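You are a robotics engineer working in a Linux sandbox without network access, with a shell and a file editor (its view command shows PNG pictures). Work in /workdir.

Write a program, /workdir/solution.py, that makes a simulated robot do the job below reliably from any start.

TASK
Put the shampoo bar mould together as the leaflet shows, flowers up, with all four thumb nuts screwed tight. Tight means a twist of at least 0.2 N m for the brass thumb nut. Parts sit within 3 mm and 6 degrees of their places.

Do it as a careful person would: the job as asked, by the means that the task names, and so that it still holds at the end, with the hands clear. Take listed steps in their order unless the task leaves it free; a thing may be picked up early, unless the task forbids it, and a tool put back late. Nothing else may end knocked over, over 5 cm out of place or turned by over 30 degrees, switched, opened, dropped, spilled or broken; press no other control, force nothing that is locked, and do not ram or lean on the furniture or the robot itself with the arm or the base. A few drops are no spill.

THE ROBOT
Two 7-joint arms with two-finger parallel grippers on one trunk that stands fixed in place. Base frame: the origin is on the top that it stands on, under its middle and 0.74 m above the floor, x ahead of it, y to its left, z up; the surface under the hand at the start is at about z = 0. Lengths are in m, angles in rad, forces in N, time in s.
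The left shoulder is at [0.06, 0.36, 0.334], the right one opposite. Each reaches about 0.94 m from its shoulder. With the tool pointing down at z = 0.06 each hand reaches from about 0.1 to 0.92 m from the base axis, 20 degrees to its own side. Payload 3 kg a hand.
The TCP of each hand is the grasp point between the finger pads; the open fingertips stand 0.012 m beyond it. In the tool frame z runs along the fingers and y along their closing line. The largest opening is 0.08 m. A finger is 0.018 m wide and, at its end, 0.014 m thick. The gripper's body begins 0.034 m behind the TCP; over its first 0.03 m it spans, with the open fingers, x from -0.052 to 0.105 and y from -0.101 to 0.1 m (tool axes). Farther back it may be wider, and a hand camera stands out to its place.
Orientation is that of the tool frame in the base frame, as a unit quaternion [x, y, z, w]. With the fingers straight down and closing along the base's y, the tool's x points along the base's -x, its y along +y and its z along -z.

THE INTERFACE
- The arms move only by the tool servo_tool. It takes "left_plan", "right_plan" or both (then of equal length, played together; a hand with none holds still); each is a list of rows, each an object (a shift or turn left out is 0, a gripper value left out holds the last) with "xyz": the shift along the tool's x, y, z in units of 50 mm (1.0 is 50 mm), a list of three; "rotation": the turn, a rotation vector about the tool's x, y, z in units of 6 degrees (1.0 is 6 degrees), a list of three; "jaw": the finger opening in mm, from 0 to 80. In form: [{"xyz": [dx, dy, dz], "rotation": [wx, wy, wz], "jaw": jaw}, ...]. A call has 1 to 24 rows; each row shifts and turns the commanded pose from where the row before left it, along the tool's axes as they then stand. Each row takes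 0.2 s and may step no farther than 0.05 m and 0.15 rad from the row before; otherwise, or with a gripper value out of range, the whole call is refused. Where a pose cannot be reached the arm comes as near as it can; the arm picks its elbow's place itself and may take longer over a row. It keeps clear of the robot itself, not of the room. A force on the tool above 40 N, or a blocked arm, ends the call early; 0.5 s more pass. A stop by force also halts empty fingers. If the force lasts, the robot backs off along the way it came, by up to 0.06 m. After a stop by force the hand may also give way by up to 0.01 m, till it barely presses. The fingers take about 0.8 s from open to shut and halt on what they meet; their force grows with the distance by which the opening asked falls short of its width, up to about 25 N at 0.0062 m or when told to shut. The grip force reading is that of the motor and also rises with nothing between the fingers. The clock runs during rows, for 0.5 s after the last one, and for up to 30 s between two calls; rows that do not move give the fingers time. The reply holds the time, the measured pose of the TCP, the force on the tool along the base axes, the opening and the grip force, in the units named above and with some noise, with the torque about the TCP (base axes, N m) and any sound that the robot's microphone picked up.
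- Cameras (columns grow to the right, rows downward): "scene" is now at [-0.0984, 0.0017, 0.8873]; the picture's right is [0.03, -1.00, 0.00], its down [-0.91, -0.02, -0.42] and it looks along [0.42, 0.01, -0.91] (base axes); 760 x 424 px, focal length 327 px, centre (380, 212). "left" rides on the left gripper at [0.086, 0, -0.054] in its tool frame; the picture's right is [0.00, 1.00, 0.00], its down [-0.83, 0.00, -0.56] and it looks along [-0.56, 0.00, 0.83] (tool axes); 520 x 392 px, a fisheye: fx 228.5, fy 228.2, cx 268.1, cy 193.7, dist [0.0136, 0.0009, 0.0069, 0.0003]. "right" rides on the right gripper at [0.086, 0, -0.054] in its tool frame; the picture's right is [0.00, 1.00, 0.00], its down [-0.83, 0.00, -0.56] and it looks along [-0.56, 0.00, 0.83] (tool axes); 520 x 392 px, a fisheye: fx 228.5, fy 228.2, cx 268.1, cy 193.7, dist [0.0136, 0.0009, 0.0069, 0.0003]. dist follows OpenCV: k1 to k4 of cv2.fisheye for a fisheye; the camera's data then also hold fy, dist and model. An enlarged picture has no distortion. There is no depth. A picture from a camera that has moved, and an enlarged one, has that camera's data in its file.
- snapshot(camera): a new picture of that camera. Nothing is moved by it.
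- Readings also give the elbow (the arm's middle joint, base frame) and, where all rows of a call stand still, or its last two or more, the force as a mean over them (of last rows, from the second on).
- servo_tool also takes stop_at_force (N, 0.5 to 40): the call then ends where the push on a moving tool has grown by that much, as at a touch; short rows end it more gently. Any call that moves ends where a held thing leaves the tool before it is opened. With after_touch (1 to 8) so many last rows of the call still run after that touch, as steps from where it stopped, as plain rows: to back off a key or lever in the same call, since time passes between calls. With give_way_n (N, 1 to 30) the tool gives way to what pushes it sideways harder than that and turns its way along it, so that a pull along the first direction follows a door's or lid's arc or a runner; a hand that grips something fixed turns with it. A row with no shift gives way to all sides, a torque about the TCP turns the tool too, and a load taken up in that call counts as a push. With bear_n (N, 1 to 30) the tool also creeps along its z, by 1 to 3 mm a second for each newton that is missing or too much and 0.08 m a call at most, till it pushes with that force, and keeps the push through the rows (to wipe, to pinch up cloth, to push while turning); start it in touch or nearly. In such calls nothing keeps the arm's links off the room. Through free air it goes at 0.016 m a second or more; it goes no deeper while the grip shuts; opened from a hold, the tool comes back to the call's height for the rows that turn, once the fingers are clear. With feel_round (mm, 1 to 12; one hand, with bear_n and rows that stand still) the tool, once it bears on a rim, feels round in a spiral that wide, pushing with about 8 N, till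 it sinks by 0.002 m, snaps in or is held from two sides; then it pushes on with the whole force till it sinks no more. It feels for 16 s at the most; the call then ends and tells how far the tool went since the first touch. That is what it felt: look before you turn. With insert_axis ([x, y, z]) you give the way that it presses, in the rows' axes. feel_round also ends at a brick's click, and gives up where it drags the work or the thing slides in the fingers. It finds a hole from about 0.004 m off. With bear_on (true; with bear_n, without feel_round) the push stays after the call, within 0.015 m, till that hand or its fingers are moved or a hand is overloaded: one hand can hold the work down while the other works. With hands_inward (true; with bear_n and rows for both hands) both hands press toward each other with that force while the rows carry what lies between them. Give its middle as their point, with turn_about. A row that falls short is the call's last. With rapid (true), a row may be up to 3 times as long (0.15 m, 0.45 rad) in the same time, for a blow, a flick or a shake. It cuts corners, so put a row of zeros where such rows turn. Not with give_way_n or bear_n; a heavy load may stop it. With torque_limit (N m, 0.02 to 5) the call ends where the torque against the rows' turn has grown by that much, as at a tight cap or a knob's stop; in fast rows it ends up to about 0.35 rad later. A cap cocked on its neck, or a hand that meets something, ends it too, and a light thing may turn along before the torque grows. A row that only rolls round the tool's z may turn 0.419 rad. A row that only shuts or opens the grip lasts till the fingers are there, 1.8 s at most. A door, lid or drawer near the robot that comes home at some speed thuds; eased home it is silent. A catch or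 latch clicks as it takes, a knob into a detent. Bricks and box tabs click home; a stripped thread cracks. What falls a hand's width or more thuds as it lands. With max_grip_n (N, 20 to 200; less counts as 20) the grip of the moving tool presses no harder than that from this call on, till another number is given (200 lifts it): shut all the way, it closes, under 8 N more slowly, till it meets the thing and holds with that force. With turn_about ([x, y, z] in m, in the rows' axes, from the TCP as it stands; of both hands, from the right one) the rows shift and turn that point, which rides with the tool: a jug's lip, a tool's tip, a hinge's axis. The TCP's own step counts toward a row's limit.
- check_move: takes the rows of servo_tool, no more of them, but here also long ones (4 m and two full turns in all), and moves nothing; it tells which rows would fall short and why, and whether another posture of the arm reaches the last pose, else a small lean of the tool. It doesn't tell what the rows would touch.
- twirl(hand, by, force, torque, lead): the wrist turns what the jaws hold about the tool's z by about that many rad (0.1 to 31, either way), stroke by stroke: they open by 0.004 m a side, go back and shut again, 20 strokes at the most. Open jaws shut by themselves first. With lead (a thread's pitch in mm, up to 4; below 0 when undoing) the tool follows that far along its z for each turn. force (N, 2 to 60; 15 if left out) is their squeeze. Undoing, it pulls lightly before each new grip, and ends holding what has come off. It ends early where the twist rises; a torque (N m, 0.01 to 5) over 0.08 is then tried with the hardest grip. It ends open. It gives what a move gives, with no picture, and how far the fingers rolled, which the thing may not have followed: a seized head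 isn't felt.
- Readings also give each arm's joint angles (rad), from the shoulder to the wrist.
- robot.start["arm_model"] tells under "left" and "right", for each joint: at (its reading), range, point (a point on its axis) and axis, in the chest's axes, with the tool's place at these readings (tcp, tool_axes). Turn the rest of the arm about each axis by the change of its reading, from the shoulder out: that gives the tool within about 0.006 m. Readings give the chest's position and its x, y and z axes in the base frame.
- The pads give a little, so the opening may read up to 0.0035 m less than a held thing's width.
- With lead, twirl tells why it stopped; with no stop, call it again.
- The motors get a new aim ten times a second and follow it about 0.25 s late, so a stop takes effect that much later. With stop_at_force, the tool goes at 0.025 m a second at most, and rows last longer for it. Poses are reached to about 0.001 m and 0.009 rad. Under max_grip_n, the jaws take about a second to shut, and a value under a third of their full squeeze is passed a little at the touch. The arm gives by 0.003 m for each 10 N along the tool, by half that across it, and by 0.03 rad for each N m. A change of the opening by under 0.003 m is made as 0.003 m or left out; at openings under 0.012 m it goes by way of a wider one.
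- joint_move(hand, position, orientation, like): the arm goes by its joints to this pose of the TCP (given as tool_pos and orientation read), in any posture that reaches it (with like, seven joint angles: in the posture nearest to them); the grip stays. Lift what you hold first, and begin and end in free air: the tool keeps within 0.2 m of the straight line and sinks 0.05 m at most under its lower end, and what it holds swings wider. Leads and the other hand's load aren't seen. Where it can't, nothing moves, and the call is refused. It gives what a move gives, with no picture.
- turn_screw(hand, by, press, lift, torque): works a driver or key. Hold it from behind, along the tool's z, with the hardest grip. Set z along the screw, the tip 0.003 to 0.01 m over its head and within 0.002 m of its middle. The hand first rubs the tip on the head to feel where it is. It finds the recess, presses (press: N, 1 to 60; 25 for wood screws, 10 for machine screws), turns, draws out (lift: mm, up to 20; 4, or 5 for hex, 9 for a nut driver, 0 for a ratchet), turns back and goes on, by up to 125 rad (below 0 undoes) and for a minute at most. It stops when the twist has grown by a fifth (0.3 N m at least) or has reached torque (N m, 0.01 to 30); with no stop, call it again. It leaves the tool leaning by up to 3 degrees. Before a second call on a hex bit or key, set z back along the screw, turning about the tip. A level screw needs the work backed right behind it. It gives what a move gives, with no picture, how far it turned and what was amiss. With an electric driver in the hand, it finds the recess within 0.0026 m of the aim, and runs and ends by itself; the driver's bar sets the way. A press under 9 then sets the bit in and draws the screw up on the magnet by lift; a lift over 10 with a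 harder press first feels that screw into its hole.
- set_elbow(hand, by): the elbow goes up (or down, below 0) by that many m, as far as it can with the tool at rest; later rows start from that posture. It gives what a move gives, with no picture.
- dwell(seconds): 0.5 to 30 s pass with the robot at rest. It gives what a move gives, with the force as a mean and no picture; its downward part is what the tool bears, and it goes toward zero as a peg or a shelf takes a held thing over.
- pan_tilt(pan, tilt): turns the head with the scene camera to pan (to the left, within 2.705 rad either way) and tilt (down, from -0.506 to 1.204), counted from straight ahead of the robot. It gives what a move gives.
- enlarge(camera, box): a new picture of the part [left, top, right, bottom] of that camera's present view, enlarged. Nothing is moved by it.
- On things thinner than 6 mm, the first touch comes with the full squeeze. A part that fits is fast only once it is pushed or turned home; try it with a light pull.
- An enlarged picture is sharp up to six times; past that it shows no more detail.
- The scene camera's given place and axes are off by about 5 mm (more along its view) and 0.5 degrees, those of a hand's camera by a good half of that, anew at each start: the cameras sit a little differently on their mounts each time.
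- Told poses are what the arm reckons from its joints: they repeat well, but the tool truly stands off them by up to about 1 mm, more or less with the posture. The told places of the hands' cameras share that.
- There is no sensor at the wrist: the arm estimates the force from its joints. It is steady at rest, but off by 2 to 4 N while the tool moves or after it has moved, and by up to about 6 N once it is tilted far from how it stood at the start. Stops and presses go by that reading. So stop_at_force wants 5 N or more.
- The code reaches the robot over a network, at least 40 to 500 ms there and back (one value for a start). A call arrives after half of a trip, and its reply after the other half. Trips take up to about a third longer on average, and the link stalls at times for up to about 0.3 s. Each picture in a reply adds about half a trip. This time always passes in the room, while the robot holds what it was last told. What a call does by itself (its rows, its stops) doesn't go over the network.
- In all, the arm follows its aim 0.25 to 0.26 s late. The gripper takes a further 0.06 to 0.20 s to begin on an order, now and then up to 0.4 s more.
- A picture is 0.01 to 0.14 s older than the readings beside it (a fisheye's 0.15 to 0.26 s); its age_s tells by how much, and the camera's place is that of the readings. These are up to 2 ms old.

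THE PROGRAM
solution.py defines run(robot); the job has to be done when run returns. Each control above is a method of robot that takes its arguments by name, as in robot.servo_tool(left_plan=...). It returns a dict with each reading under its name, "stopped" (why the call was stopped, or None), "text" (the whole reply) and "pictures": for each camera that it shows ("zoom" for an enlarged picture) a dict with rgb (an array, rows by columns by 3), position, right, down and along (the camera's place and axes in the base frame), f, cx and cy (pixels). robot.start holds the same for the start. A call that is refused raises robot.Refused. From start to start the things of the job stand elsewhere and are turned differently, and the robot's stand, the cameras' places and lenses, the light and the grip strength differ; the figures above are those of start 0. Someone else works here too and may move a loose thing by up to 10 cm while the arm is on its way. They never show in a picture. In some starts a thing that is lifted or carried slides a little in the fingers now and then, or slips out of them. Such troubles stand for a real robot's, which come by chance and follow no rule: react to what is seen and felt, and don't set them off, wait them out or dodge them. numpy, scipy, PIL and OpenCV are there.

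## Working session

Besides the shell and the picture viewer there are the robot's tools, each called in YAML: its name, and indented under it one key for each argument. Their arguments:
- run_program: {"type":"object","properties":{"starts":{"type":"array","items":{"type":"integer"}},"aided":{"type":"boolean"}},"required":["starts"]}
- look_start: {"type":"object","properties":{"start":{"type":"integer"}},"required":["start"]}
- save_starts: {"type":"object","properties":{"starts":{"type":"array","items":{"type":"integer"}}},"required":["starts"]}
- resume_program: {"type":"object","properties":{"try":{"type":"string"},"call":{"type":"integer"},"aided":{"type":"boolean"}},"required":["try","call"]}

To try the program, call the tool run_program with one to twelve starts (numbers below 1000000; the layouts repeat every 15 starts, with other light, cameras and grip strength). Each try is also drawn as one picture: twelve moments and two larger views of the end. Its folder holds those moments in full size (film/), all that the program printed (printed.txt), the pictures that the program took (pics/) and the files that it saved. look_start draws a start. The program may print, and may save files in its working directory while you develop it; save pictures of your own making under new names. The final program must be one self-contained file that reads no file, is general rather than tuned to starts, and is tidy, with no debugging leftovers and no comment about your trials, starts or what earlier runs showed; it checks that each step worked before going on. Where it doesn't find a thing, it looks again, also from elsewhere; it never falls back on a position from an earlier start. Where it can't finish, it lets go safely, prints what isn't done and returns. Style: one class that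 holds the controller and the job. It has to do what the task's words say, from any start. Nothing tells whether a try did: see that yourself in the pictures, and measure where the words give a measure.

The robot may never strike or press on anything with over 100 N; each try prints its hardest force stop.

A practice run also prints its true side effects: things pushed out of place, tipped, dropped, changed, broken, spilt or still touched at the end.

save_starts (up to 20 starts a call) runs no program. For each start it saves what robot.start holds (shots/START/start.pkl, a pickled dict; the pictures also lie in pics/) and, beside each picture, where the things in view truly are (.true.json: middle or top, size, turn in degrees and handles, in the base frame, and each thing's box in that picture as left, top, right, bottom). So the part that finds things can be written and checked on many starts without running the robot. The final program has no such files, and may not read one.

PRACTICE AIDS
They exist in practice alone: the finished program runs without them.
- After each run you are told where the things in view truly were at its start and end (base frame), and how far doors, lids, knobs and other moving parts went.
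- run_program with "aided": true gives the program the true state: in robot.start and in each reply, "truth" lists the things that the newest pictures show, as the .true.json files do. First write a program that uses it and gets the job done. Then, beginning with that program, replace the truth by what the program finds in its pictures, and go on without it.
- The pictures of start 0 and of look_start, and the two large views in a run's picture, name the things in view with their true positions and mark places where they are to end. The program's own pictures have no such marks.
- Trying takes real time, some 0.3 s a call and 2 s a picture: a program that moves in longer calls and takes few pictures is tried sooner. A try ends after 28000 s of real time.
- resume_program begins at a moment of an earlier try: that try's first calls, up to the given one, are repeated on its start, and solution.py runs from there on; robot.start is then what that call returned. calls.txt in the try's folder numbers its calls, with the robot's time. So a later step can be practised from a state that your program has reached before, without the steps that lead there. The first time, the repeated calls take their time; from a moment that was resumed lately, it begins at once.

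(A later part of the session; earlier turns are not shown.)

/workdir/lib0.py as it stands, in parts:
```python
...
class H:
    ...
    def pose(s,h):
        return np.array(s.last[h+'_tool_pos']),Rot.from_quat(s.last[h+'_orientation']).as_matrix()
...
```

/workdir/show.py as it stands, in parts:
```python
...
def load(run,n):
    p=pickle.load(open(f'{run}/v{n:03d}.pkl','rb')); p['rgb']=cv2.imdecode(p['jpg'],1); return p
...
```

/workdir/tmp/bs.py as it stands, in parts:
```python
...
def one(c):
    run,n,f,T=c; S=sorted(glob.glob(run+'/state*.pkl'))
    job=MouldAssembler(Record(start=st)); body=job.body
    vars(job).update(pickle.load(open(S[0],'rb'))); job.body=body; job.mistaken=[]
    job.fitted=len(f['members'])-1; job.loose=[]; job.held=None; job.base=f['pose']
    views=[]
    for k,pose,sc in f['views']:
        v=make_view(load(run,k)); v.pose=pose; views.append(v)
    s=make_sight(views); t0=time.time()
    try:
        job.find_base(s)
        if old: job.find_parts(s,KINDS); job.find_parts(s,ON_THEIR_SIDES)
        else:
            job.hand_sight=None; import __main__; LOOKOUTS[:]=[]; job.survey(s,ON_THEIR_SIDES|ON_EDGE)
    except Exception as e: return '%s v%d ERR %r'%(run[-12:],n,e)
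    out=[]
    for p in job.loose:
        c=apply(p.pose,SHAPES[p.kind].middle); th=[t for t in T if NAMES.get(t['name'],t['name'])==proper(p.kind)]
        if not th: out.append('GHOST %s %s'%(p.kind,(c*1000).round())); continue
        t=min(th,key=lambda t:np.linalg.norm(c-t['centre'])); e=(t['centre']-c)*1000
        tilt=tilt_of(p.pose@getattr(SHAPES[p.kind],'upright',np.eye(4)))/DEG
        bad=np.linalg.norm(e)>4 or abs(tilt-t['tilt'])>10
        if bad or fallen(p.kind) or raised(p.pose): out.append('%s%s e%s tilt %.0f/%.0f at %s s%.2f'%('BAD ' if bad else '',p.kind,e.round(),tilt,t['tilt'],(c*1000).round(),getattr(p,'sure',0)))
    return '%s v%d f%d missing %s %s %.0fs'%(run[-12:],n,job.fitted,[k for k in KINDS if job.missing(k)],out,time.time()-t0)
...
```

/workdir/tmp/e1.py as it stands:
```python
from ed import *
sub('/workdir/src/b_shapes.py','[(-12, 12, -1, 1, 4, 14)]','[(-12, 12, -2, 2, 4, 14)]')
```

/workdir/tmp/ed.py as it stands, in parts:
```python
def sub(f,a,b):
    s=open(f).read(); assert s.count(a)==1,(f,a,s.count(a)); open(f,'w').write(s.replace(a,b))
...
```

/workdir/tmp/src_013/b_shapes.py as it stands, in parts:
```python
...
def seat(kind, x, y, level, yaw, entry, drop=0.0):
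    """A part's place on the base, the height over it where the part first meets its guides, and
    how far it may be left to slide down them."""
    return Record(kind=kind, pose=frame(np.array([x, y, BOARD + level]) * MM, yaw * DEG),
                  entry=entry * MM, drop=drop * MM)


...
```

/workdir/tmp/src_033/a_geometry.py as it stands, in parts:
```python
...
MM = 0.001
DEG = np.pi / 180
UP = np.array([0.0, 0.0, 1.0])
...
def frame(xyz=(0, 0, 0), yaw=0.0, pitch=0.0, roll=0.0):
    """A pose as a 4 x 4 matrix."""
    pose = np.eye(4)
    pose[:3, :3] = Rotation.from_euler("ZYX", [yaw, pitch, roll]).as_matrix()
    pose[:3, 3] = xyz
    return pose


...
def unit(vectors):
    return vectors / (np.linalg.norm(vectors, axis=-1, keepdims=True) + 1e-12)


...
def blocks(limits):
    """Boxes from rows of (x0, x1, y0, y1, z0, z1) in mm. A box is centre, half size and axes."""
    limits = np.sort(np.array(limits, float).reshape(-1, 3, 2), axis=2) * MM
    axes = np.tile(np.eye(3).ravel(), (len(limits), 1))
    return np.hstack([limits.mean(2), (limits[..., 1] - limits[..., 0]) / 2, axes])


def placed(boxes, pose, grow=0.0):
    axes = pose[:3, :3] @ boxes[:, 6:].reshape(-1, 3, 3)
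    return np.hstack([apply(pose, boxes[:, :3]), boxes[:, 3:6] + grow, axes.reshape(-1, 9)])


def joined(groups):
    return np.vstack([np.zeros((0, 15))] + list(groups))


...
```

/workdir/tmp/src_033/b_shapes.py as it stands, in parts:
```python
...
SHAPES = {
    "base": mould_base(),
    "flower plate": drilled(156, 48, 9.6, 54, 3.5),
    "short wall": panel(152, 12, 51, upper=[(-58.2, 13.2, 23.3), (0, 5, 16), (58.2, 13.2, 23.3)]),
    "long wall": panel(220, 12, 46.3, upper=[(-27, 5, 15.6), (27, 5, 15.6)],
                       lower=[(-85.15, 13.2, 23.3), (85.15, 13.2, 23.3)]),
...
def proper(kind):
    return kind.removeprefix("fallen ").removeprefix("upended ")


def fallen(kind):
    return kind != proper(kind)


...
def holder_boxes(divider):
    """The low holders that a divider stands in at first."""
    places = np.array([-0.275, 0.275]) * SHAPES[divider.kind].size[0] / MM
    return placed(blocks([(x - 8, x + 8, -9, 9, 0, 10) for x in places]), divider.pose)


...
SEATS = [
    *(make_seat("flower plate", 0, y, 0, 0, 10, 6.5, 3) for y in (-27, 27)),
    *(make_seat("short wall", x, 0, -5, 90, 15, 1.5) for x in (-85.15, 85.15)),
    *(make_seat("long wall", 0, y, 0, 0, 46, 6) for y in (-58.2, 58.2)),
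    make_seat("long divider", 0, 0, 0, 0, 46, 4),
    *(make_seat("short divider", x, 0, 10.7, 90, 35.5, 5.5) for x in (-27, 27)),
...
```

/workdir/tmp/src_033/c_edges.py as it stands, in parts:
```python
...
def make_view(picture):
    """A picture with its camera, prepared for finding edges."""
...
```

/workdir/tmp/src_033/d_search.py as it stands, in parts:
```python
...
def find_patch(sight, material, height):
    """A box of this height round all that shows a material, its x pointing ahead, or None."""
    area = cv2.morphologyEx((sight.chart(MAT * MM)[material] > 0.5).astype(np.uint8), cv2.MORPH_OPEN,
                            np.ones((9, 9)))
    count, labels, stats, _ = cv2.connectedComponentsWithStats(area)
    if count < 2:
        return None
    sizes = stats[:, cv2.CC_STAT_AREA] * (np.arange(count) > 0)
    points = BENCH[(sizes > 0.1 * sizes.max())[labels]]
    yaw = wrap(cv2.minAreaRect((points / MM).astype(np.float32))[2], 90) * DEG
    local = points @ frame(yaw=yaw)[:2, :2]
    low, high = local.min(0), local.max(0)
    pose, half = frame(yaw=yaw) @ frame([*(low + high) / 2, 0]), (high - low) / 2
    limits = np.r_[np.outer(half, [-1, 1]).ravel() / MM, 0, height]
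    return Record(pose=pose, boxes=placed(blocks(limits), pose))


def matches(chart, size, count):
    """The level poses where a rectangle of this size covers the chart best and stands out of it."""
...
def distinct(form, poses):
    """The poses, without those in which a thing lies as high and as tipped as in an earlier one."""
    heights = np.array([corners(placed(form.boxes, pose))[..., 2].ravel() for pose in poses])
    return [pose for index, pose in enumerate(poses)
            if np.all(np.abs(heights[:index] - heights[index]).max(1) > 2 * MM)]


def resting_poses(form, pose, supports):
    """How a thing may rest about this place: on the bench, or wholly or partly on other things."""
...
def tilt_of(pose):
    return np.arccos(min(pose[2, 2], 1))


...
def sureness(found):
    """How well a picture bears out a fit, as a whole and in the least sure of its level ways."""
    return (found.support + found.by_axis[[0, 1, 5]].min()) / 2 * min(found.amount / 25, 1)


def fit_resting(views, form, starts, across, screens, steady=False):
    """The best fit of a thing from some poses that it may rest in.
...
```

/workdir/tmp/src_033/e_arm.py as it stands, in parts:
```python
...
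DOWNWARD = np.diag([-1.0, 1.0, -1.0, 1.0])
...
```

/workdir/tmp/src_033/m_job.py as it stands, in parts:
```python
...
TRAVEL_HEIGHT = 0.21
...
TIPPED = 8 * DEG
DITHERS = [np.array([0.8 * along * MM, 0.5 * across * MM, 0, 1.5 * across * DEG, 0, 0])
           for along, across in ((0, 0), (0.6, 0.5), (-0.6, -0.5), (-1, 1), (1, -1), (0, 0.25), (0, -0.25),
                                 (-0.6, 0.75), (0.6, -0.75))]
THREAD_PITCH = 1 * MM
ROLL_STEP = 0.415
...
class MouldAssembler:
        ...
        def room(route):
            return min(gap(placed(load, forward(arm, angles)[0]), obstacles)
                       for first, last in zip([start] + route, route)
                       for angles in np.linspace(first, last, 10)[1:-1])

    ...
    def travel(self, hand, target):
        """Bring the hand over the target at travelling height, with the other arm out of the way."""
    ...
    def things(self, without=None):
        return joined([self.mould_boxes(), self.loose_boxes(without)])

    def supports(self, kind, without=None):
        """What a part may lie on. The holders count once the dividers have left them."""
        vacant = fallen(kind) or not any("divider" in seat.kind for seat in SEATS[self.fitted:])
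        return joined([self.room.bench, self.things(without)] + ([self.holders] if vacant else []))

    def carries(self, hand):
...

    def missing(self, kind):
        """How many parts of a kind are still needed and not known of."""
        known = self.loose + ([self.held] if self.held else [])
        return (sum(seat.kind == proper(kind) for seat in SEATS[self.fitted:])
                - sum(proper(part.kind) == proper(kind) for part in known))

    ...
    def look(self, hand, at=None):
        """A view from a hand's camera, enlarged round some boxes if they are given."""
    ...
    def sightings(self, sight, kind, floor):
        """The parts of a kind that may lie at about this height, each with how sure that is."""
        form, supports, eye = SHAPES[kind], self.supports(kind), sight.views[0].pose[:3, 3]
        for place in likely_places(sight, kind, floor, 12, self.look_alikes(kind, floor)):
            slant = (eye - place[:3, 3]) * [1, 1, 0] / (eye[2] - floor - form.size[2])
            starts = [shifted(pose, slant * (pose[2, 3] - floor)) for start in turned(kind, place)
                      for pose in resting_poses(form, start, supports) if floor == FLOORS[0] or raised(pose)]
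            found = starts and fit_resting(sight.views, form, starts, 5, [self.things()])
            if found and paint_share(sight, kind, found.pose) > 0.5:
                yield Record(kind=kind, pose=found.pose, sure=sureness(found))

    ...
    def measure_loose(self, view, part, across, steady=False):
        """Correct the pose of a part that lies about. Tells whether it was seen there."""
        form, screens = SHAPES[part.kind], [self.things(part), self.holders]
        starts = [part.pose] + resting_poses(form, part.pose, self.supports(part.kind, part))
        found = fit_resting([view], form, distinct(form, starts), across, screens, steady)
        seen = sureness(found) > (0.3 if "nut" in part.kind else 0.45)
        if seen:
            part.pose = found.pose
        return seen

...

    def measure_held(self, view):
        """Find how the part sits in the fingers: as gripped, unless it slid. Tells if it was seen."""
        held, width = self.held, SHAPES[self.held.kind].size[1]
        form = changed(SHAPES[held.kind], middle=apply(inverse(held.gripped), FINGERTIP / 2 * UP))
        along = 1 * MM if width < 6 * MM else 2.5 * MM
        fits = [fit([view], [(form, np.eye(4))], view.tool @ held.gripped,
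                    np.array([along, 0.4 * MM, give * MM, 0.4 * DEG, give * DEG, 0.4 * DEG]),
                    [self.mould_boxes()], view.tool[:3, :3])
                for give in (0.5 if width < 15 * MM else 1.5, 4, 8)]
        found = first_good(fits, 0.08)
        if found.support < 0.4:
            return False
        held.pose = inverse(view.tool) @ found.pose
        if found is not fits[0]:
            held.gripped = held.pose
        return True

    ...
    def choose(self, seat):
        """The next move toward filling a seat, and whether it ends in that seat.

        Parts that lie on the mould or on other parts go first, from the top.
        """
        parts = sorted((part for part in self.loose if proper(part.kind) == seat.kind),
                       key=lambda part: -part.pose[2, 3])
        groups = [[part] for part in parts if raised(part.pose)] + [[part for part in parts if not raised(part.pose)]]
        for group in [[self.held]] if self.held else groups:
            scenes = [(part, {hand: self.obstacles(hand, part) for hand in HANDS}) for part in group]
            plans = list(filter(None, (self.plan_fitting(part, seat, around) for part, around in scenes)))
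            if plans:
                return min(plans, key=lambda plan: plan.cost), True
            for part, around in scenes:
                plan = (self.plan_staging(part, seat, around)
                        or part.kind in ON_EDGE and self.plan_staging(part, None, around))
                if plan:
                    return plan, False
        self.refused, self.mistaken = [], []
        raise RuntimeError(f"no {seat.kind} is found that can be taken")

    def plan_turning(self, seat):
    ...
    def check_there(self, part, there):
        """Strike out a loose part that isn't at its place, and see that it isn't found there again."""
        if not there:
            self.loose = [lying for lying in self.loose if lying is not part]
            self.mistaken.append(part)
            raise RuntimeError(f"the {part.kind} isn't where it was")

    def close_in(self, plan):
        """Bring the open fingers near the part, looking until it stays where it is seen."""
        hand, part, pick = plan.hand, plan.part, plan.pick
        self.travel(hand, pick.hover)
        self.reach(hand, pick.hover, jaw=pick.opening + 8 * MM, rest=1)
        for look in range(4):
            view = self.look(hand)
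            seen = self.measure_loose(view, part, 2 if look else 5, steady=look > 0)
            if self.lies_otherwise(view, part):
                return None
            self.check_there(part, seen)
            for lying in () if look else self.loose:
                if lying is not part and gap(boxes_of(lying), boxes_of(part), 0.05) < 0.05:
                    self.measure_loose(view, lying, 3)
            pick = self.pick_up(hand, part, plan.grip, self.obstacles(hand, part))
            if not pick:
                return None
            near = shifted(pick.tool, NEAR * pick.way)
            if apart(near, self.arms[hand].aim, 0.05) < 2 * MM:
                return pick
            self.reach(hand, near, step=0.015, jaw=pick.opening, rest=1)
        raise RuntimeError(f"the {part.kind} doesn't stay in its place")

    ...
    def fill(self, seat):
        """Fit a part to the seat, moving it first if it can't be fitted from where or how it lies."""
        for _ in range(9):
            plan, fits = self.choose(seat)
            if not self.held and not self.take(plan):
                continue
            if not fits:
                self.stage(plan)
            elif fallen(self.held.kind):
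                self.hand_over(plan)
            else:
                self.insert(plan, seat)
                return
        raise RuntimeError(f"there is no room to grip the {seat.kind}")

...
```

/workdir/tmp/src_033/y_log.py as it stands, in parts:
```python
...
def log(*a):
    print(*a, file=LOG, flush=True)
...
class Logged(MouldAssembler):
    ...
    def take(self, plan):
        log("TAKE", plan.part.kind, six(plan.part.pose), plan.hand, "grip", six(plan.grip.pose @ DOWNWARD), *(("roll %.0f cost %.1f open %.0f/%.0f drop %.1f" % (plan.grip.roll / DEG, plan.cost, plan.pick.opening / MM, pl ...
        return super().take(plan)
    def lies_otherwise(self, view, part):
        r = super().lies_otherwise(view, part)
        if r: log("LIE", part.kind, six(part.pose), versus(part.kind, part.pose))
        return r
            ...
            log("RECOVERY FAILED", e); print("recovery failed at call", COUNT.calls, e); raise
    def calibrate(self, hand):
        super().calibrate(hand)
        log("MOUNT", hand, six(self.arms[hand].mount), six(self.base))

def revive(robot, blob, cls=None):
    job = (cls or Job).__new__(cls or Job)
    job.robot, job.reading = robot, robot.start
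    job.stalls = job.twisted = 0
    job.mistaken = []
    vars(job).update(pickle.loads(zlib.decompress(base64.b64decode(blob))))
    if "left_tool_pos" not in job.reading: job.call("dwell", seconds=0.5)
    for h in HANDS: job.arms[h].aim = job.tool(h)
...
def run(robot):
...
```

```bash
cd /workdir; grep -n "TAKE\|MISHAP\|^DONE\|LIE" runs/033_start194/log.txt | cut -c1-190 | head -60; grep -c "stop_at_force': 8" runs/033_start*/log.txt | head -3
```

```text
65:DONE set_up  fitted 0 call 27 t 35 real 134 s
66:TAKE flower plate [428.3 -69.4   8.4   0.3  -0.2  -0.1] right grip [  0.    0.   14.5 180.    0.    0. ] roll 0 cost 2.7 open 62/57 drop 0.0 goal [ 328.7  106.4   27.8 -162.2   -0.    -0.
105:DONE fill flower plate fitted 1 call 47 t 77 real 174 s
106:TAKE flower plate [ 428.3 -147.9    8.4    0.2   -0.2   -0.5] left grip [  0.   0.  17. 180.   0.   0.] roll 0 cost 12.2 open 53/53 drop 6.0 goal [ 312.3  158.    27.5 -162.3    0.    -0
152:DONE fill flower plate fitted 2 call 71 t 113 real 139 s
153:TAKE short wall [366.3 418.6   8.1   0.3  -0.    0.3] left grip [ 0.  0. 45.  0.  0.  0.] roll 0 cost 2.4 open 26/26 drop 0.0 goal [240.4 106.3  22.6 -72.4   0.1   0. ]
188:DONE fill short wall fitted 3 call 92 t 138 real 130 s
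189:TAKE short wall [367.4 371.9   7.8  -0.   -0.2  -0.3] left grip [14.  0. 45.  0.  0.  0.] roll 0 cost 1.5 open 26/26 drop 0.0 goal [402.9 158.2  23.6 -72.4   0.    0. ]
239:DONE fill short wall fitted 4 call 119 t 168 real 133 s
240:TAKE long wall [366.9 280.7   8.1   0.2  -0.1   0.3] left grip [110.    0.   46.3   0.    0.    0. ] roll 0 cost 11.0 open 17/26 drop 0.0 goal [326.3 390.    8.2   0.2   0.    0. ]
263:TAKE long wall [326.3 390.    8.2   0.2   0.    0. ] right grip [  0.    0.   40.3 180.    0.    0. ] roll 0 cost 3.1 open 26/26 drop 0.0 goal [ 338.8   76.7   27.3 -162.5    0.     0. ]
299:DONE fill long wall fitted 5 call 160 t 228 real 249 s
300:TAKE long wall [357.1 307.2   7.7  -0.2  -0.2   0.9] right grip [-14.    0.   40.3   0.    0.    0. ] roll 0 cost 1.7 open 26/26 drop 0.0 goal [ 302.8  187.7   27.7 -162.4    0.1    0.1]
334:DONE fill long wall fitted 6 call 181 t 259 real 137 s
335:TAKE long divider [493.1 110.9   8.1  90.2  -0.   -0.6] right grip [27.   0.  49.8  0.   0.   0. ] roll 6 cost 8.3 open 18/18 drop 0.0 goal [320.8 132.4  27.6  17.7  -0.1  -0.1]
369:DONE fill long divider fitted 7 call 202 t 287 real 153 s
370:TAKE short divider [ 428.5 -204.7    8.1   -0.2    0.1   -0.5] right grip [-27.   0.  29. 180.   0.   0.] roll 0 cost 3.7 open 18/18 drop 0.0 goal [294.5 124.   38.1 -72.3  -0.1   0. ]
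405:DONE fill short divider fitted 8 call 223 t 322 real 185 s
406:TAKE short divider [ 428.4 -251.7    8.     0.3   -0.3   -0.2] right grip [-27.   0.  29. 180.   0.   0.] roll 0 cost 2.8 open 18/18 drop 0.0 goal [346.2 140.7  38.4 -72.2  -0.1  -0. ]
440:DONE fill short divider fitted 9 call 244 t 351 real 172 s
441:TAKE clamp bar [ 234.  -110.2    8.1  177.4   -0.     0. ] left grip [ 0.  0. 17.  0.  0.  0.] roll 0 cost 4.1 open 34/34 drop 0.0 goal [225.1 101.8  74.6 107.8   0.2   0. ]
463:MISHAP the clamp bar can't be fitted as it is held [([0.416, 0.516, 0.013], -10.0, 15), ([0.225, 0.102, 0.199], 108.0, 0)]
501:DONE fill clamp bar fitted 10 call 274 t 394 real 197 s
502:TAKE clamp bar [415.2 515.7   6.  170.3   2.8  14.6] left grip [-14.    0.   14.5 180.    0.    0. ] roll 0 cost 1.5 open 34/34 drop 0.0 goal [ 308.   -70.1    8.2 -179.8    0.     0. ]
526:TAKE clamp bar [ 308.   -70.1    8.2 -179.8    0.     0. ] left grip [  0.   0.  17. 180.   0.   0.] roll 0 cost 2.2 open 34/34 drop 0.0 goal [416.4 162.3  74.6 107.6  -0.   -0.2]
560:DONE fill clamp bar fitted 11 call 313 t 449 real 222 s
561:TAKE thumb nut [ 295.  -238.4    8.2    0.     0.     0. ] left grip [  0.    0.   14.5 -90.    0.    0. ] roll 0 cost 0.1 open 40/40 drop 0.0 goal [248.3  29.1  85.6  17.6  -0.2   0. ]
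621:DONE fill thumb nut fitted 12 call 334 t 475 real 150 s
650:DONE screw thumb nut fitted 12 call 354 t 531 real 366 s
651:TAKE thumb nut [124.9  -0.1   0.   -0.   -0.    0. ] right grip [  0.    0.   14.5 165.    0.    0. ] roll 0 cost 2.1 open 40/40 drop 0.0 goal [202.  174.9  86.8 -72.4  -0.1   0.2]
710:DONE fill thumb nut fitted 13 call 378 t 563 real 134 s
781:DONE screw thumb nut fitted 13 call 423 t 664 real 595 s
842:DONE screw thumb nut fitted 13 call 461 t 726 real 422 s
843:TAKE thumb nut [ 201.8 -153.3    1.7   -0.1  -19.1   -0.1] left grip [ 3.1  0.  18.9  0.  15.   0. ] roll 0 cost 5.7 open 40/40 drop 0.0 goal [367.9 -29.9  10.2 135.2 -19.1  -0.1]
857:TAKE thumb nut [ 202.3 -152.2    0.9   -0.6  -18.8   -0.4] left grip [ 3.   0.8 18.9 15.  15.   0. ] roll 0 cost 4.2 open 40/40 drop 0.0 goal [ 367.9  -29.9   10.2 -179.8  -18.8   -0.4]
870:TAKE thumb nut [ 143.9 -197.8    0.2    0.    -0.1   -0.1] left grip [  0.    0.   14.5 -90.    0.    0. ] roll 0 cost 4.8 open 40/40 drop 0.0 goal [438.5  90.3  86.8  18.1  -0.2  -0.1]
893:TAKE thumb nut [ 205.2 -152.2    5.7   -0.9  -40.1   -0.5] left grip [ 6.9  0.  17.5  0.  35.   0. ] roll 0 cost 6.1 open 40/40 drop 0.0 goal [367.9 -29.9  12.2 135.2 -40.1  -0.5]
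902:TAKE thumb nut [ 143.8 -198.     0.4    0.    -0.2   -0.2] left grip [   0.     0.    14.5 -150.     0.     0. ] roll 0 cost 7.3 open 40/40 drop 0.0 goal [438.5  90.3  86.8 108.1   0.1  
919:TAKE thumb nut [ 196.  -152.    -0.1   -1.1   -0.    -0. ] left grip [ 0.   0.  14.5  0.   0.   0. ] roll 0 cost 0.1 open 40/40 drop 0.0 goal [438.5  90.3  86.8 -71.9  -0.1   0.2]
926:TAKE thumb nut [ 143.8 -197.8    0.5   -0.    -0.2   -0.2] left grip [  0.    0.   14.5 -90.    0.    0. ] roll 0 cost 4.8 open 40/40 drop 0.0 goal [438.5  90.3  86.8  18.1  -0.2  -0.1]
965:TAKE thumb nut [ 143.7 -197.8    0.5    0.    -0.2   -0.2] left grip [   0.     0.    14.5 -150.     0.     0. ] roll 0 cost 7.3 open 40/40 drop 0.0 goal [438.5  90.3  86.8 108.1   0.1  
983:TAKE thumb nut [ 196.1 -152.2   -0.1   -1.3   -0.    -0. ] left grip [ 0.   0.  14.5  0.   0.   0. ] roll 0 cost 0.1 open 40/40 drop 0.0 goal [438.5  90.3  86.8 -71.9  -0.1   0.2]
990:MISHAP there is no room to grip the thumb nut [([0.203, 0.174, 0.093], 126.0, 0), ([0.198, -0.152, 0.009], 90.0, 15), ([0.144, -0.198, 0.007], 68.0, 0), ([0.249, 0.029, 0.093], -143.0, 0
1000:TAKE thumb nut [ 200.7 -153.4    1.4   -0.1  -15.8   -0. ] left grip [   3.     0.8   18.9 -165.   -15.     0. ] roll 0 cost 4.1 open 40/40 drop 0.0 goal [ 367.9  -29.9    9.9 -134.8  -
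1026:TAKE thumb nut [ 367.9  -29.9    8.2 -134.8    0.     0. ] left grip [  0.    0.   14.5 -90.    0.    0. ] roll 0 cost 0.1 open 40/40 drop 0.0 goal [438.6  89.6  86.4  17.9   0.1  -0.1]
1091:DONE fill thumb nut fitted 14 call 552 t 878 real 429 s
1120:DONE screw thumb nut fitted 14 call 572 t 936 real 355 s
1121:TAKE thumb nut [ 144.  -197.6    0.     0.    -0.     0. ] left grip [  0.    0.   14.5 -90.    0.    0. ] roll 0 cost 4.8 open 40/40 drop 0.0 goal [391.6 236.5  87.4  17.8   0.2   0.1]
1155:TAKE thumb nut [ 143.5 -197.9    0.1   -0.    -0.    -0. ] left grip [   2.2    2.2   16.4 -135.   -15.     0. ] roll 0 cost 3.5 open 40/40 drop 0.0 goal [367.9 -29.9   8.2 -89.8   0.  
1213:TAKE thumb nut [367.9 -29.9   8.2 -89.8   0.    0. ] left grip [   0.     0.    14.5 -105.     0.     0. ] roll 0 cost 0.5 open 40/40 drop 0.0 goal [391.6 236.5  87.4  17.8   0.2   0.1]
1277:DONE fill thumb nut fitted 15 call 617 t 998 real 306 s
1350:DONE screw thumb nut fitted 15 call 662 t 1100 real 642 s
1403:DONE screw thumb nut fitted 15 call 695 t 1151 real 286 s
1406:DONE clear_away  fitted 15 call 697 t 1154 real 8 s
runs/033_start181/log.txt:46
runs/033_start182/log.txt:13
runs/033_start183/log.txt:38
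```

```bash
cd /workdir; cat > tmp/dith.py <<'E'
import re,glob,collections
C=collections.defaultdict(list)
for r in sorted(glob.glob('runs/02[26]_*')+glob.glob('runs/033_*')):
    kind=None;n=0;state=0
    for l in open(r+'/log.txt'):
        if l.startswith('TAKE'): kind=' '.join(l.split()[1:3]); n=-1
        elif kind and "{'stop_at_force': 8}" in l: n+=1
        elif kind and (l.startswith('DONE fill') or l.startswith('MISHAP')):
            if n>1: C[kind].append((r[5:8]+'_'+r[-3:],n,l[:40].strip() if l[0]=='M' else ''))
            C['all '+kind].append(n); n=0
            if l[0]=='D': kind=None
for k,v in sorted(C.items()): print(k, collections.Counter(v) if k.startswith('all') else v)
E
python tmp/dith.py
```

```text
all clamp bar Counter({1: 41, 0: 28, 9: 1, 3: 1, 4: 1, 2: 1, -1: 1})
all fallen flower Counter({-1: 2, 0: 1})
all fallen short Counter({2: 1})
all fallen thumb Counter({2: 1})
all flower plate Counter({1: 48, 0: 32, -1: 6})
all long divider Counter({0: 29, 1: 20, 7: 1, 2: 1})
all long wall Counter({1: 42, 0: 31, 2: 2, 3: 2})
all short divider Counter({1: 36, 0: 24, 3: 2, 2: 2, 5: 2, 8: 1, 4: 1})
all short wall Counter({1: 35, 0: 26, 3: 5, 2: 4, -1: 2, 5: 1})
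all thumb nut Counter({1: 81, 0: 57, -1: 5, 2: 3})
clamp bar [('033_181', 9, "MISHAP the clamp bar doesn't go in [([0."), ('033_181', 3, ''), ('033_183', 4, ''), ('033_186', 2, '')]
fallen short [('026_168', 2, '')]
fallen thumb [('033_183', 2, '')]
long divider [('026_168', 7, ''), ('033_186', 2, '')]
long wall [('026_173', 2, ''), ('026_177', 2, ''), ('033_181', 3, ''), ('033_188', 3, '')]
short divider [('026_167', 3, ''), ('026_169', 2, ''), ('026_169', 3, ''), ('026_173', 8, ''), ('033_184', 4, ''), ('033_184', 5, ''), ('033_188', 2, ''), ('033_193', 5, '')]
short wall [('026_170', 2, ''), ('026_170', 3, ''), ('026_171', 2, ''), ('026_175', 5, ''), ('026_175', 2, ''), ('033_181', 3, ''), ('033_184', 3, ''), ('033_187', 3, ''), ('033_192', 3, ''), ('033_194', 2, '')]
thumb nut [('026_170', 2, ''), ('026_173', 2, ''), ('033_186', 2, '')]
```

```bash
cd /workdir; cat > tmp/e34.py <<'E'
from ed import *
sub(M,'''DITHERS = [np.array([0.8 * along * MM, 0.5 * across * MM, 0, 1.5 * across * DEG, 0, 0])
           for along, across in ((0, 0), (0.6, 0.5), (-0.6, -0.5), (-1, 1), (1, -1), (0, 0.25), (0, -0.25),
                                 (-0.6, 0.75), (0.6, -0.75))]
''','''DITHERS = [np.array([along * MM, across * MM, 0, lean * DEG, 0, 0]) for along, across, lean in (
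    (0, 0, 0), (0.5, 0.25, 0.75), (-0.5, -0.25, -0.75), (-0.8, 0.5, 1.5), (0.8, -0.5, -1.5), (0, 0.1, 0.4),
    (0, -0.1, -0.4), (0, 1.5, 0), (0, -1.5, 0), (-0.5, 0.4, 1.1), (0.5, -0.4, -1.1))]
''')
sub(M,'''    def supports(self, kind, without=None):
        """What a part may lie on. The holders count once the dividers have left them."""
        vacant = fallen(kind) or not any("divider" in seat.kind for seat in SEATS[self.fitted:])
        return joined([self.room.bench, self.things(without)] + ([self.holders] if vacant else []))
''','''    def supports(self, without=None):
        return joined([self.room.bench, self.holders, self.things(without)])
''')
sub(M,'self.supports(kind), sight','self.supports(), sight')
sub(M,'self.supports(part.kind, part)','self.supports(part)')
sub('/workdir/src/b_shapes.py','''    """The low holders that a divider stands in at first."""
    places = np.array([-0.275, 0.275]) * SHAPES[divider.kind].size[0] / MM
    return placed(blocks([(x - 8, x + 8, -9, 9, 0, 10) for x in places]), divider.pose)
''','''    """The cheeks of the low holders that a divider stands in at first."""
    places = np.array([-0.275, 0.275]) * SHAPES[divider.kind].size[0] / MM
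    return placed(blocks([(x - 8, x + 8, 2.5 * side, 9 * side, 0, 12) for x in places for side in (-1, 1)]),
                  divider.pose)
''')
sub(M,'(0.3 if "nut" in part.kind else 0.45)','(0.3 if "nut" in part.kind else 0.37)')
sub(M,'self.measure_loose(view, lying, 3)','self.measure_loose(view, lying, 3, steady=True)')
sub(M,'''    def calibrate(self, hand):
        """Learn how the hand's camera sits on its mount from views of the base at several turns."""
        arm, views = self.arms[hand], []
        arm.mount = np.eye(4)
        offset = (self.base[:3, 3] - arm.points[1]) * [1, 1, 0]
        place = arm.points[1] * [1, 1, 0] + unit(offset) * max(np.linalg.norm(offset), 0.34)
        for turn in (-130, -40, 50):
            yaw = np.arctan2(offset[1], offset[0]) + arm.side * turn * DEG
            self.travel(hand, frame(place + TRAVEL_HEIGHT * UP, yaw) @ DOWNWARD)
            views.append(self.look(hand, placed(SHAPES["base"].boxes, self.base, 0.025)))
        rough''','''    def look_down(self, hand, kind, pose, turn):
        """An enlarged view of a thing from travelling height, with the hand turned by some degrees."""
        arm = self.arms[hand]
        offset = (pose[:3, 3] - arm.points[1]) * [1, 1, 0]
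        place = arm.points[1] * [1, 1, 0] + unit(offset) * max(np.linalg.norm(offset), 0.34)
        yaw = np.arctan2(offset[1], offset[0]) + arm.side * turn * DEG
        self.travel(hand, frame(place + TRAVEL_HEIGHT * UP, yaw) @ DOWNWARD)
        return self.look(hand, placed(SHAPES[kind].boxes, pose, 0.025))

    def calibrate(self, hand):
        """Learn how the hand's camera sits on its mount from views of the base at several turns."""
        arm = self.arms[hand]
        arm.mount = np.eye(4)
        views = [self.look_down(hand, "base", self.base, turn) for turn in (-130, -40, 50)]
        rough''')
sub(M,'''    def measure_held(self, view):''','''    def inspect(self, part):
        """Look at a loose part from nearby, as it may lie a little otherwise than it seemed from afar."""
        hand = "left" if part.pose[1, 3] > 0 else "right"
        view = self.look_down(hand, part.kind, part.pose, -130)
        seen = self.measure_loose(view, part, 6)
        if not self.lies_otherwise(view, part):
            self.check_there(part, seen)

    def measure_held(self, view):''')
sub(M,'''        """The next move toward filling a seat, and whether it ends in that seat.

        Parts that lie on the mould or on other parts go first, from the top.
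        """
        parts = sorted((part for part in self.loose if proper(part.kind) == seat.kind),
                       key=lambda part: -part.pose[2, 3])
''','''        """The next move toward filling a seat and whether it ends in that seat, or None.

        Parts that lie on the mould or on other parts go first, from the top.
        """
        parts = sorted(self.parts_for(seat), key=lambda part: -part.pose[2, 3])
''')
sub(M,'''        self.refused, self.mistaken = [], []
        raise RuntimeError(f"no {seat.kind} is found that can be taken")
''','''        return None

    def reconsider(self, seat):
        """Choose a move once more, after a closer look at the parts and with nothing ruled out."""
        self.refused, self.mistaken = [], []
        for part in () if self.held else self.parts_for(seat):
            self.inspect(part)
        choice = self.choose(seat)
        if not choice:
            raise RuntimeError(f"no {seat.kind} is found that can be taken")
        return choice
''')
sub(M,'''    def missing(self, kind):''','''    def parts_for(self, seat):
        return [part for part in self.loose if proper(part.kind) == seat.kind]

    def missing(self, kind):''')
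sub(M,'''        for _ in range(9):
            plan, fits = self.choose(seat)
            if not self.held and not self.take(plan):
                continue
''','''        for move in range(9):
            plan, fits = self.choose(seat) or self.reconsider(seat)
            if not self.held and not self.take(plan):
                self.refused += [(plan.hand, plan.pick.tool)] * (move > 1)
                continue
''')
E
export PYTHONPATH=$PYTHONPATH:.:tmp OMP_NUM_THREADS=1; python tmp/e34.py && ./build.sh log; cat show.py | head -40; grep -n "supports(" tmp/*.py *.py | grep -v "^solution\|tmp/xr\|tmp/e" | head
```

```text
2129 solution.py
# show.py run fitnumbers... : draws fits
from dev import *
import sys
def load(run,n):
    p=pickle.load(open(f'{run}/v{n:03d}.pkl','rb')); p['rgb']=cv2.imdecode(p['jpg'],1); return p
def getfit(run,k):
    f=pickle.load(open(run+'/fits.pkl','rb'))[k]
    views=[]
    for n,pose,sc in f['views']:
        v=make_view(load(run,n)); v.tool=v.pose.copy(); v.pose=pose; v.screens=sc; views.append(v)
    return f,views,[(SHAPES[k],a) for k,a in f['members']]
if __name__=='__main__':
    run=glob.glob('/workdir/runs/'+sys.argv[1]+'*')[0]; ims=[]
    for a in sys.argv[2:]:
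        im=None
        for k in a.split('+'):
            f,views,mem=getfit(run,int(k))
            im=draw(views[0],[(s,f['result']@at) for s,at in mem],f['screens'],scale=float(os.environ.get('S',1.5)),img=im)
        ims.append(im)
    grid(ims,int(os.environ.get('C',2)))
```

```bash
cd /workdir; cat > tmp/hold.py <<'E'
import sys
from show import *
import multiprocessing as mp
def one(run):
    F=pickle.load(open(run+'/fits.pkl','rb')); S=pickle.load(open(sorted(glob.glob(run+'/state*.pkl'))[0],'rb'))
    H=joined(holder_boxes(p) for p in S['loose'] if 'divider' in p.kind); sup=joined([S['room'].bench,H])
    out=[]; seen=set()
    for k,f in enumerate(F):
        kind=f['members'][0][0]
        if len(f['views'])!=1 or kind not in('long divider','short divider') or f['pose'][2,3]>0.0095: continue
        across=f['doubt'][0]/MM
        key=(f['views'][0][0],kind,tuple((f['pose'][:2,3]*30).round()))
        if round(across) not in (5,) or key in seen: continue
        seen.add(key)
        n,pose,sc=f['views'][0]; v=make_view(load(run,n)); v.pose=pose; v.screens=sc
        form=SHAPES[kind]; starts=distinct(form,[f['pose']]+resting_poses(form,f['pose'],sup))
        R=[fit_resting([v],form,[s],across,[f['screens'][0],H]) for s in starts]
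        out.append('%s v%d %s '%(run[-12:],n,kind)+' '.join('z%.0f/t%.0f:%.2f'%(r.pose[2,3]/MM,tilt_of(r.pose)/DEG,sureness(r)) for r in R))
    return out
if __name__=='__main__':
    with mp.Pool(2) as p:
        for o in p.imap(one,sorted(glob.glob('runs/033_*')+glob.glob('runs/026_*'))): print('\n'.join(o),flush=True)
E
export PYTHONPATH=$PYTHONPATH:.:tmp OMP_NUM_THREADS=1; cat dev.py | head -12; time python tmp/hold.py
```

```text
import glob,pickle,json,os,time
import numpy as np
np.set_printoptions(precision=2,suppress=True,linewidth=200)
src=''.join(open(f).read() for f in sorted(glob.glob('/workdir/src/[a-x]_*.py')))
exec(compile(src,'main','exec'))
def draw(view,members,screens=(),scale=1,g=1.4,img=None):
    im=(255*(np.clip(view.rgb,0,255)/255.)**(1/g)).astype(np.uint8)[...,::-1] if img is None else img
    im=cv2.resize(im,None,fx=scale,fy=scale,interpolation=cv2.INTER_CUBIC) if img is None else im
    e=visible_edges(view,members,joined(screens)); off,sure=nearest_edges(view,e,2.5)
    for p,o,s in zip(e.pixels,off,sure):
        c=(0,255,0) if (abs(o)<1.2 and s>0.4) else (255,0,255)
        cv2.circle(im,tuple(((p+.5)*scale-.5).round().astype(int).tolist()),0 if scale<2 else 1,c,-1)
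026_start165 v51 long divider z8/t0:0.86 z19/t0:0.71
026_start165 v57 short divider z8/t1:0.98 z19/t1:0.90 z19/t26:0.56 z19/t25:0.58
026_start165 v63 short divider z8/t0:0.96 z18/t0:0.87 z17/t26:0.54
026_start166 v63 long divider z8/t0:0.86 z19/t1:0.71
026_start166 v69 short divider z8/t1:0.99 z18/t23:0.61 z20/t1:0.92
026_start166 v75 short divider z8/t0:0.98 z22/t35:0.45 z18/t0:0.86
026_start167 v51 long divider z8/t1:0.89 z20/t1:0.70
026_start167 v57 short divider z8/t0:0.77 z19/t0:0.70
026_start167 v67 short divider z8/t0:0.99 z16/t25:0.46 z19/t1:0.91
026_start168 v62 long divider z8/t0:0.80 z19/t0:0.55 z14/t4:0.61
026_start168 v80 short divider z8/t1:0.83 z21/t1:0.79
026_start168 v86 short divider z8/t0:0.90 z18/t30:0.37 z19/t0:0.79
026_start169 v51 long divider z8/t0:0.81 z20/t0:0.67
026_start169 v57 short divider z8/t0:0.98 z19/t0:0.91
026_start169 v65 short divider z8/t1:0.97 z17/t23:0.36 z19/t1:0.89
026_start170 v58 long divider z8/t1:0.82 z19/t1:0.72
026_start170 v65 short divider z8/t0:0.99 z19/t18:0.61 z20/t0:0.90
026_start170 v71 short divider z8/t0:0.69 z19/t30:0.38 z20/t0:0.57
026_start171 v67 long divider z8/t0:0.80 z19/t1:0.65
026_start171 v73 short divider z8/t1:0.97 z21/t1:0.90
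026_start171 v80 short divider z8/t0:0.98 z19/t1:0.89

026_start173 v53 long divider z8/t1:0.77 z20/t1:0.61
026_start173 v60 short divider z8/t0:0.75 z17/t19:0.41 z20/t0:0.60
026_start173 v80 short divider z8/t1:0.96 z18/t23:0.58 z20/t0:0.87
026_start175 v65 long divider z8/t1:0.82 z20/t1:0.71
026_start175 v71 short divider z8/t0:0.99 z18/t19:0.62 z20/t0:0.91
026_start175 v78 short divider z8/t0:0.93 z18/t27:0.34 z21/t1:0.64
026_start177 v53 long divider z8/t1:0.74 z19/t1:0.69
026_start177 v54 long divider z8/t1:0.77 z20/t1:0.66 z16/t29:0.22 z15/t9:0.71
026_start177 v61 short divider z8/t1:0.97 z20/t1:0.87
026_start177 v67 short divider z8/t0:0.82 z19/t0:0.59
026_start178 v59 long divider z8/t0:0.81 z20/t0:0.58
026_start178 v65 short divider z8/t1:0.97 z18/t20:0.62 z19/t1:0.90
026_start178 v71 short divider z8/t0:0.83 z18/t29:0.41 z20/t0:0.61
033_start181 v63 long divider z8/t1:0.87 z19/t1:0.70
033_start181 v69 short divider z8/t0:0.96 z20/t1:0.90 z20/t33:0.50
033_start181 v75 short divider z8/t0:0.86 z20/t38:0.37 z19/t0:0.63
033_start182 v51 long divider z8/t1:0.86 z20/t1:0.69
033_start183 v95 long divider z8/t0:0.63 z16/t27:0.27 z19/t0:0.53
033_start183 v95 long divider z8/t0:0.63 z17/t27:0.26 z18/t0:0.53
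033_start183 v102 short divider z8/t0:0.95 z19/t0:0.89
033_start183 v108 short divider z8/t0:0.65 z18/t29:0.32 z19/t0:0.45
033_start184 v55 long divider z8/t0:0.83 z20/t0:0.63
033_start184 v61 short divider z8/t0:0.97 z19/t18:0.62 z21/t0:0.89
033_start184 v73 short divider z8/t0:0.96 z18/t26:0.56 z18/t0:0.88
033_start186 v63 long divider z8/t1:0.76 z19/t1:0.67
033_start186 v72 short divider z8/t1:0.99 z18/t24:0.49 z20/t1:0.89
033_start186 v78 short divider z8/t0:0.98 z20/t35:0.23 z19/t0:0.88
033_start187 v61 long divider z8/t0:0.73 z19/t1:0.50
033_start187 v68 short divider z8/t0:0.50 z20/t0:0.38
033_start187 v74 short divider z8/t0:0.96 z20/t0:0.88
033_start188 v55 long divider z8/t1:0.77 z20/t1:0.65
033_start188 v61 short divider z8/t1:0.95 z14/t23:0.51 z20/t0:0.88
033_start188 v67 short divider z8/t1:0.92 z18/t22:0.58 z19/t1:0.82
033_start189 v77 long divider z8/t1:0.75 z20/t1:0.69
033_start189 v83 short divider z8/t1:0.96 z20/t1:0.89
033_start189 v89 short divider z8/t0:0.94 z18/t22:0.59 z19/t0:0.86
033_start191 v51 long divider z8/t1:0.81 z19/t1:0.70
033_start191 v57 short divider z8/t0:0.99 z18/t22:0.61 z20/t0:0.91
033_start191 v63 short divider z8/t0:0.99 z18/t0:0.91
033_start191 v69 short divider z8/t1:0.99 z19/t26:0.49 z19/t0:0.87
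033_start192 v56 long divider z8/t1:0.80 z20/t1:0.65
033_start192 v62 short divider z8/t1:0.98 z19/t0:0.90
033_start192 v68 short divider z8/t0:0.54 z12/t25:0.32 z20/t0:0.42
033_start193 v51 long divider z8/t0:0.79 z19/t0:0.66
033_start193 v57 short divider z8/t0:0.97 z19/t1:0.89 z18/t23:0.62
033_start193 v63 short divider z8/t0:0.79 z20/t0:0.72 z19/t29:0.51
033_start194 v57 long divider z8/t1:0.83 z20/t1:0.59
033_start194 v63 short divider z8/t1:0.98 z19/t0:0.87
033_start194 v69 short divider z8/t0:0.93 z19/t0:0.86
real	0m13.620s
user	0m24.760s
sys	0m1.065s
```

```bash
cd /workdir; export PYTHONPATH=$PYTHONPATH:.:tmp OMP_NUM_THREADS=1; sed -i "s/job.body=body; job.mistaken=\[\]/job.body=body; job.mistaken=[]; job.holders=joined(holder_boxes(p) for p in job.loose if 'divider' in p.kind)/" tmp/bs.py; time timeout 560 python tmp/bs.py 033 026 2>&1 | cut -c1-330
```

```text
026_start165 v11 f0 missing [] ['BAD long divider e[-5.  0. -0.] tilt 0/0 at [498. 110.  31.] s0.64', 'BAD short divider e[  8.  -1. -11.] tilt 1/0 at [ 420. -204.   37.] s0.90'] 8s
026_start165 v72 f9 missing ['clamp bar'] [] 7s
026_start166 v11 f0 missing [] ['BAD short divider e[  7.  -2. -11.] tilt 1/0 at [ 421. -203.   37.] s0.80', 'BAD short divider e[  8.  -3. -11.] tilt 1/0 at [ 420. -249.   37.] s0.75'] 42s
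026_start166 v144 f14 missing [] [] 44s
026_start167 v11 f0 missing [] [] 9s
026_start168 v11 f0 missing [] ['BAD long divider e[-13.  -0.  -6.] tilt 35/0 at [506. 110.  37.] s0.97', 'BAD short divider e[  6.  -2. -11.] tilt 1/0 at [ 422. -203.   37.] s0.87'] 9s
026_start168 v29 f2 missing [] ['BAD long divider e[-13.  -0.  -6.] tilt 35/0 at [506. 110.  37.] s0.94', 'BAD short divider e[  5.  -2. -11.] tilt 1/0 at [ 423. -203.   37.] s0.88', 'fallen short wall e[-0. -0. -0.] tilt 90/90 at [379. 388.  14.] s0.82'] 16s
026_start168 v115 f12 missing [] [] 3s
026_start168 v136 f13 missing [] [] 4s
026_start169 v11 f0 missing [] ['BAD thumb nut e[1. 2. 2.] tilt 17/38 at [ 198. -172.    8.] s0.83'] 10s
026_start169 v78 f9 missing ['clamp bar'] ['BAD thumb nut e[2. 2. 2.] tilt 17/37 at [ 197. -172.    8.] s0.74'] 14s
026_start170 v11 f0 missing [] [] 9s
026_start171 v11 f0 missing [] ['BAD short divider e[  6.  -3. -11.] tilt 1/0 at [ 422. -202.   37.] s0.80', 'BAD clamp bar e[-204. -259.   -5.] tilt 55/0 at [512. 109.  19.] s0.70'] 19s
026_start172 v11 f0 missing [] ['BAD thumb nut e[-0.  2.  2.] tilt 0/16 at [ 311. -301.    7.] s0.64', 'BAD short divider e[  7.  -2. -11.] tilt 1/0 at [ 421. -203.   37.] s0.79'] 68s
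026_start172 v22 f1 missing [] ['BAD thumb nut e[-0.  2.  2.] tilt 0/16 at [ 311. -301.    7.] s0.67', 'BAD short divider e[  7.  -2. -11.] tilt 1/0 at [ 421. -203.   37.] s0.66'] 40s
026_start172 v28 f1 missing [] ['BAD thumb nut e[-0.  2.  2.] tilt 0/16 at [ 311. -301.    7.] s0.63', 'BAD short divider e[  7.  -2. -11.] tilt 1/0 at [ 421. -203.   37.] s0.73', 'upended flower plate e[ 0. -0. -0.] tilt 90/90 at [373.  67.  52.] s0.76'] 40s
026_start172 v94 f1 missing [] ['BAD thumb nut e[-0.  2.  2.] tilt 0/16 at [ 311. -301.    7.] s0.65', 'upended flower plate e[ 0. -0. -0.] tilt 90/90 at [370.  66.  52.] s0.78', 'BAD short divider e[-5.  3. -7.] tilt 14/0 at [ 433. -208.   33.] s0.66'] 59s
026_start172 v99 f1 missing [] ['BAD thumb nut e[-0.  2.  2.] tilt 0/16 at [ 311. -301.    7.] s0.60', 'BAD short divider e[  7.  -2. -11.] tilt 1/0 at [ 421. -203.   37.] s0.75', 'upended flower plate e[ 1. -0. -1.] tilt 90/90 at [378.  66.  53.] s0.76'] 94s
026_start173 v11 f0 missing [] [] 20s
026_start173 v152 f14 missing [] [] 4s
026_start175 v11 f0 missing [] ['BAD thumb nut e[2. 2. 2.] tilt 0/16 at [ 256. -401.    7.] s0.70', 'BAD long divider e[  7.   1. -11.] tilt 1/0 at [486.   9.  42.] s0.84', 'BAD short divider e[  8.  -3. -11.] tilt 1/0 at [ 420. -302.   37.] s0.85'] 11s
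026_start177 v11 f0 missing [] ['BAD long divider e[-5. -1. -0.] tilt 1/0 at [498. 111.  31.] s0.81', 'BAD short divider e[  6.  -3. -11.] tilt 1/0 at [ 422. -202.   37.] s0.88', 'BAD short divider e[  5.  -3. -11.] tilt 1/0 at [ 423. -249.   37.] s0.84'] 17s
026_start177 v129 f14 missing [] ['upended thumb nut e[-1.  1. -0.] tilt 90/90 at [  58. -159.   12.] s0.74'] 12s
026_start177 v179 f14 missing [] ['BAD thumb nut e[1. 3. 5.] tilt 0/90 at [239. 304.  15.] s0.62'] 3s
026_start178 v11 f0 missing [] ['BAD short divider e[  6.  -2. -11.] tilt 1/0 at [ 422. -203.   37.] s0.87', 'BAD long divider e[-11.  -0.  -6.] tilt 35/0 at [504. 110.  37.] s0.97'] 18s
026_start178 v74 f8 missing ['short divider'] [] 18s
026_start178 v105 f12 missing [] [] 3s
033_start181 v11 f0 missing [] ['BAD short divider e[  9.  -0. -11.] tilt 1/0 at [ 419. -205.   37.] s0.72'] 79s
033_start181 v109 f10 missing ['clamp bar'] [] 82s
033_start182 v11 f0 missing [] [] 10s
033_start182 v53 f6 missing [] ['long divider e[-1. -0. -1.] tilt 1/0 at [448. 108.  44.] s0.94', 'BAD short divider e[  7.  -3. -11.] tilt 1/0 at [ 371. -202.   37.] s0.71'] 34s
033_start183 v11 f0 missing [] ['BAD short divider e[  9.  -2. -11.] tilt 1/0 at [ 419. -203.   37.] s0.83'] 13s
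033_start183 v29 f2 missing [] ['BAD short divider e[  9.  -2. -11.] tilt 1/0 at [ 419. -203.   37.] s0.83'] 9s
033_start183 v48 f2 missing [] ['BAD short divider e[  9.  -2. -11.] tilt 1/0 at [ 419. -203.   37.] s0.83'] 12s
033_start183 v73 f3 missing [] ['BAD short divider e[  9.  -2. -11.] tilt 1/0 at [ 419. -203.   37.] s0.83'] 9s
033_start183 v147 f12 missing [] ['BAD thumb nut e[ 3. -0. -0.] tilt 0/180 at [ 253. -330.    7.] s0.89'] 3s
033_start184 v11 f0 missing [] ['BAD thumb nut e[5. 1. 3.] tilt 0/38 at [ 194. -171.    7.] s0.81', 'BAD clamp bar e[-205. -257.   -6.] tilt 54/0 at [513. 107.  20.] s0.74', 'BAD fallen long divider e[ 9. -1.  1.] tilt 65/0 at [484. 111.  30.] s0.67'] 36s
033_start184 v91 f9 missing ['clamp bar'] ['BAD thumb nut e[5. 1. 3.] tilt 0/37 at [ 194. -171.    7.] s0.76'] 14s
033_start184 v118 f12 missing [] ['BAD thumb nut e[2. 1. 2.] tilt 17/36 at [ 196. -171.    8.] s0.81'] 4s
033_start186 v11 f0 missing [] ['BAD short divider e[  7.  -0. -11.] tilt 1/0 at [ 421. -205.   37.] s0.87', 'BAD clamp bar e[-204. -256.   -6.] tilt 55/0 at [512. 106.  20.] s0.70'] 24s
033_start187 v11 f0 missing [] ['BAD thumb nut e[-1.  2.  2.] tilt 0/16 at [ 312. -301.    7.] s0.77', 'BAD clamp bar e[ 1. -3.  2.] tilt 1/0 at [457. 512.  12.] s0.89'] 11s
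033_start187 v23 f1 missing [] ['BAD thumb nut e[-1.  2.  2.] tilt 0/16 at [ 312. -301.    7.] s0.74', 'BAD clamp bar e[ 1. -3.  2.] tilt 1/0 at [457. 512.  12.] s0.88'] 11s
033_start188 v11 f0 missing [] [] 12s
033_start188 v78 f9 missing [] [] 7s
033_start188 v103 f12 missing [] [] 3s
033_start188 v150 f14 missing [] [] 3s
033_start189 v11 f0 missing [] ['BAD short divider e[  7.  -2. -11.] tilt 1/0 at [ 421. -203.   37.] s0.81', 'BAD short divider e[  6.  -3. -11.] tilt 1/0 at [ 422. -249.   37.] s0.80'] 14s
real	9m20.023s
user	0m0.395s
sys	0m0.055s
```

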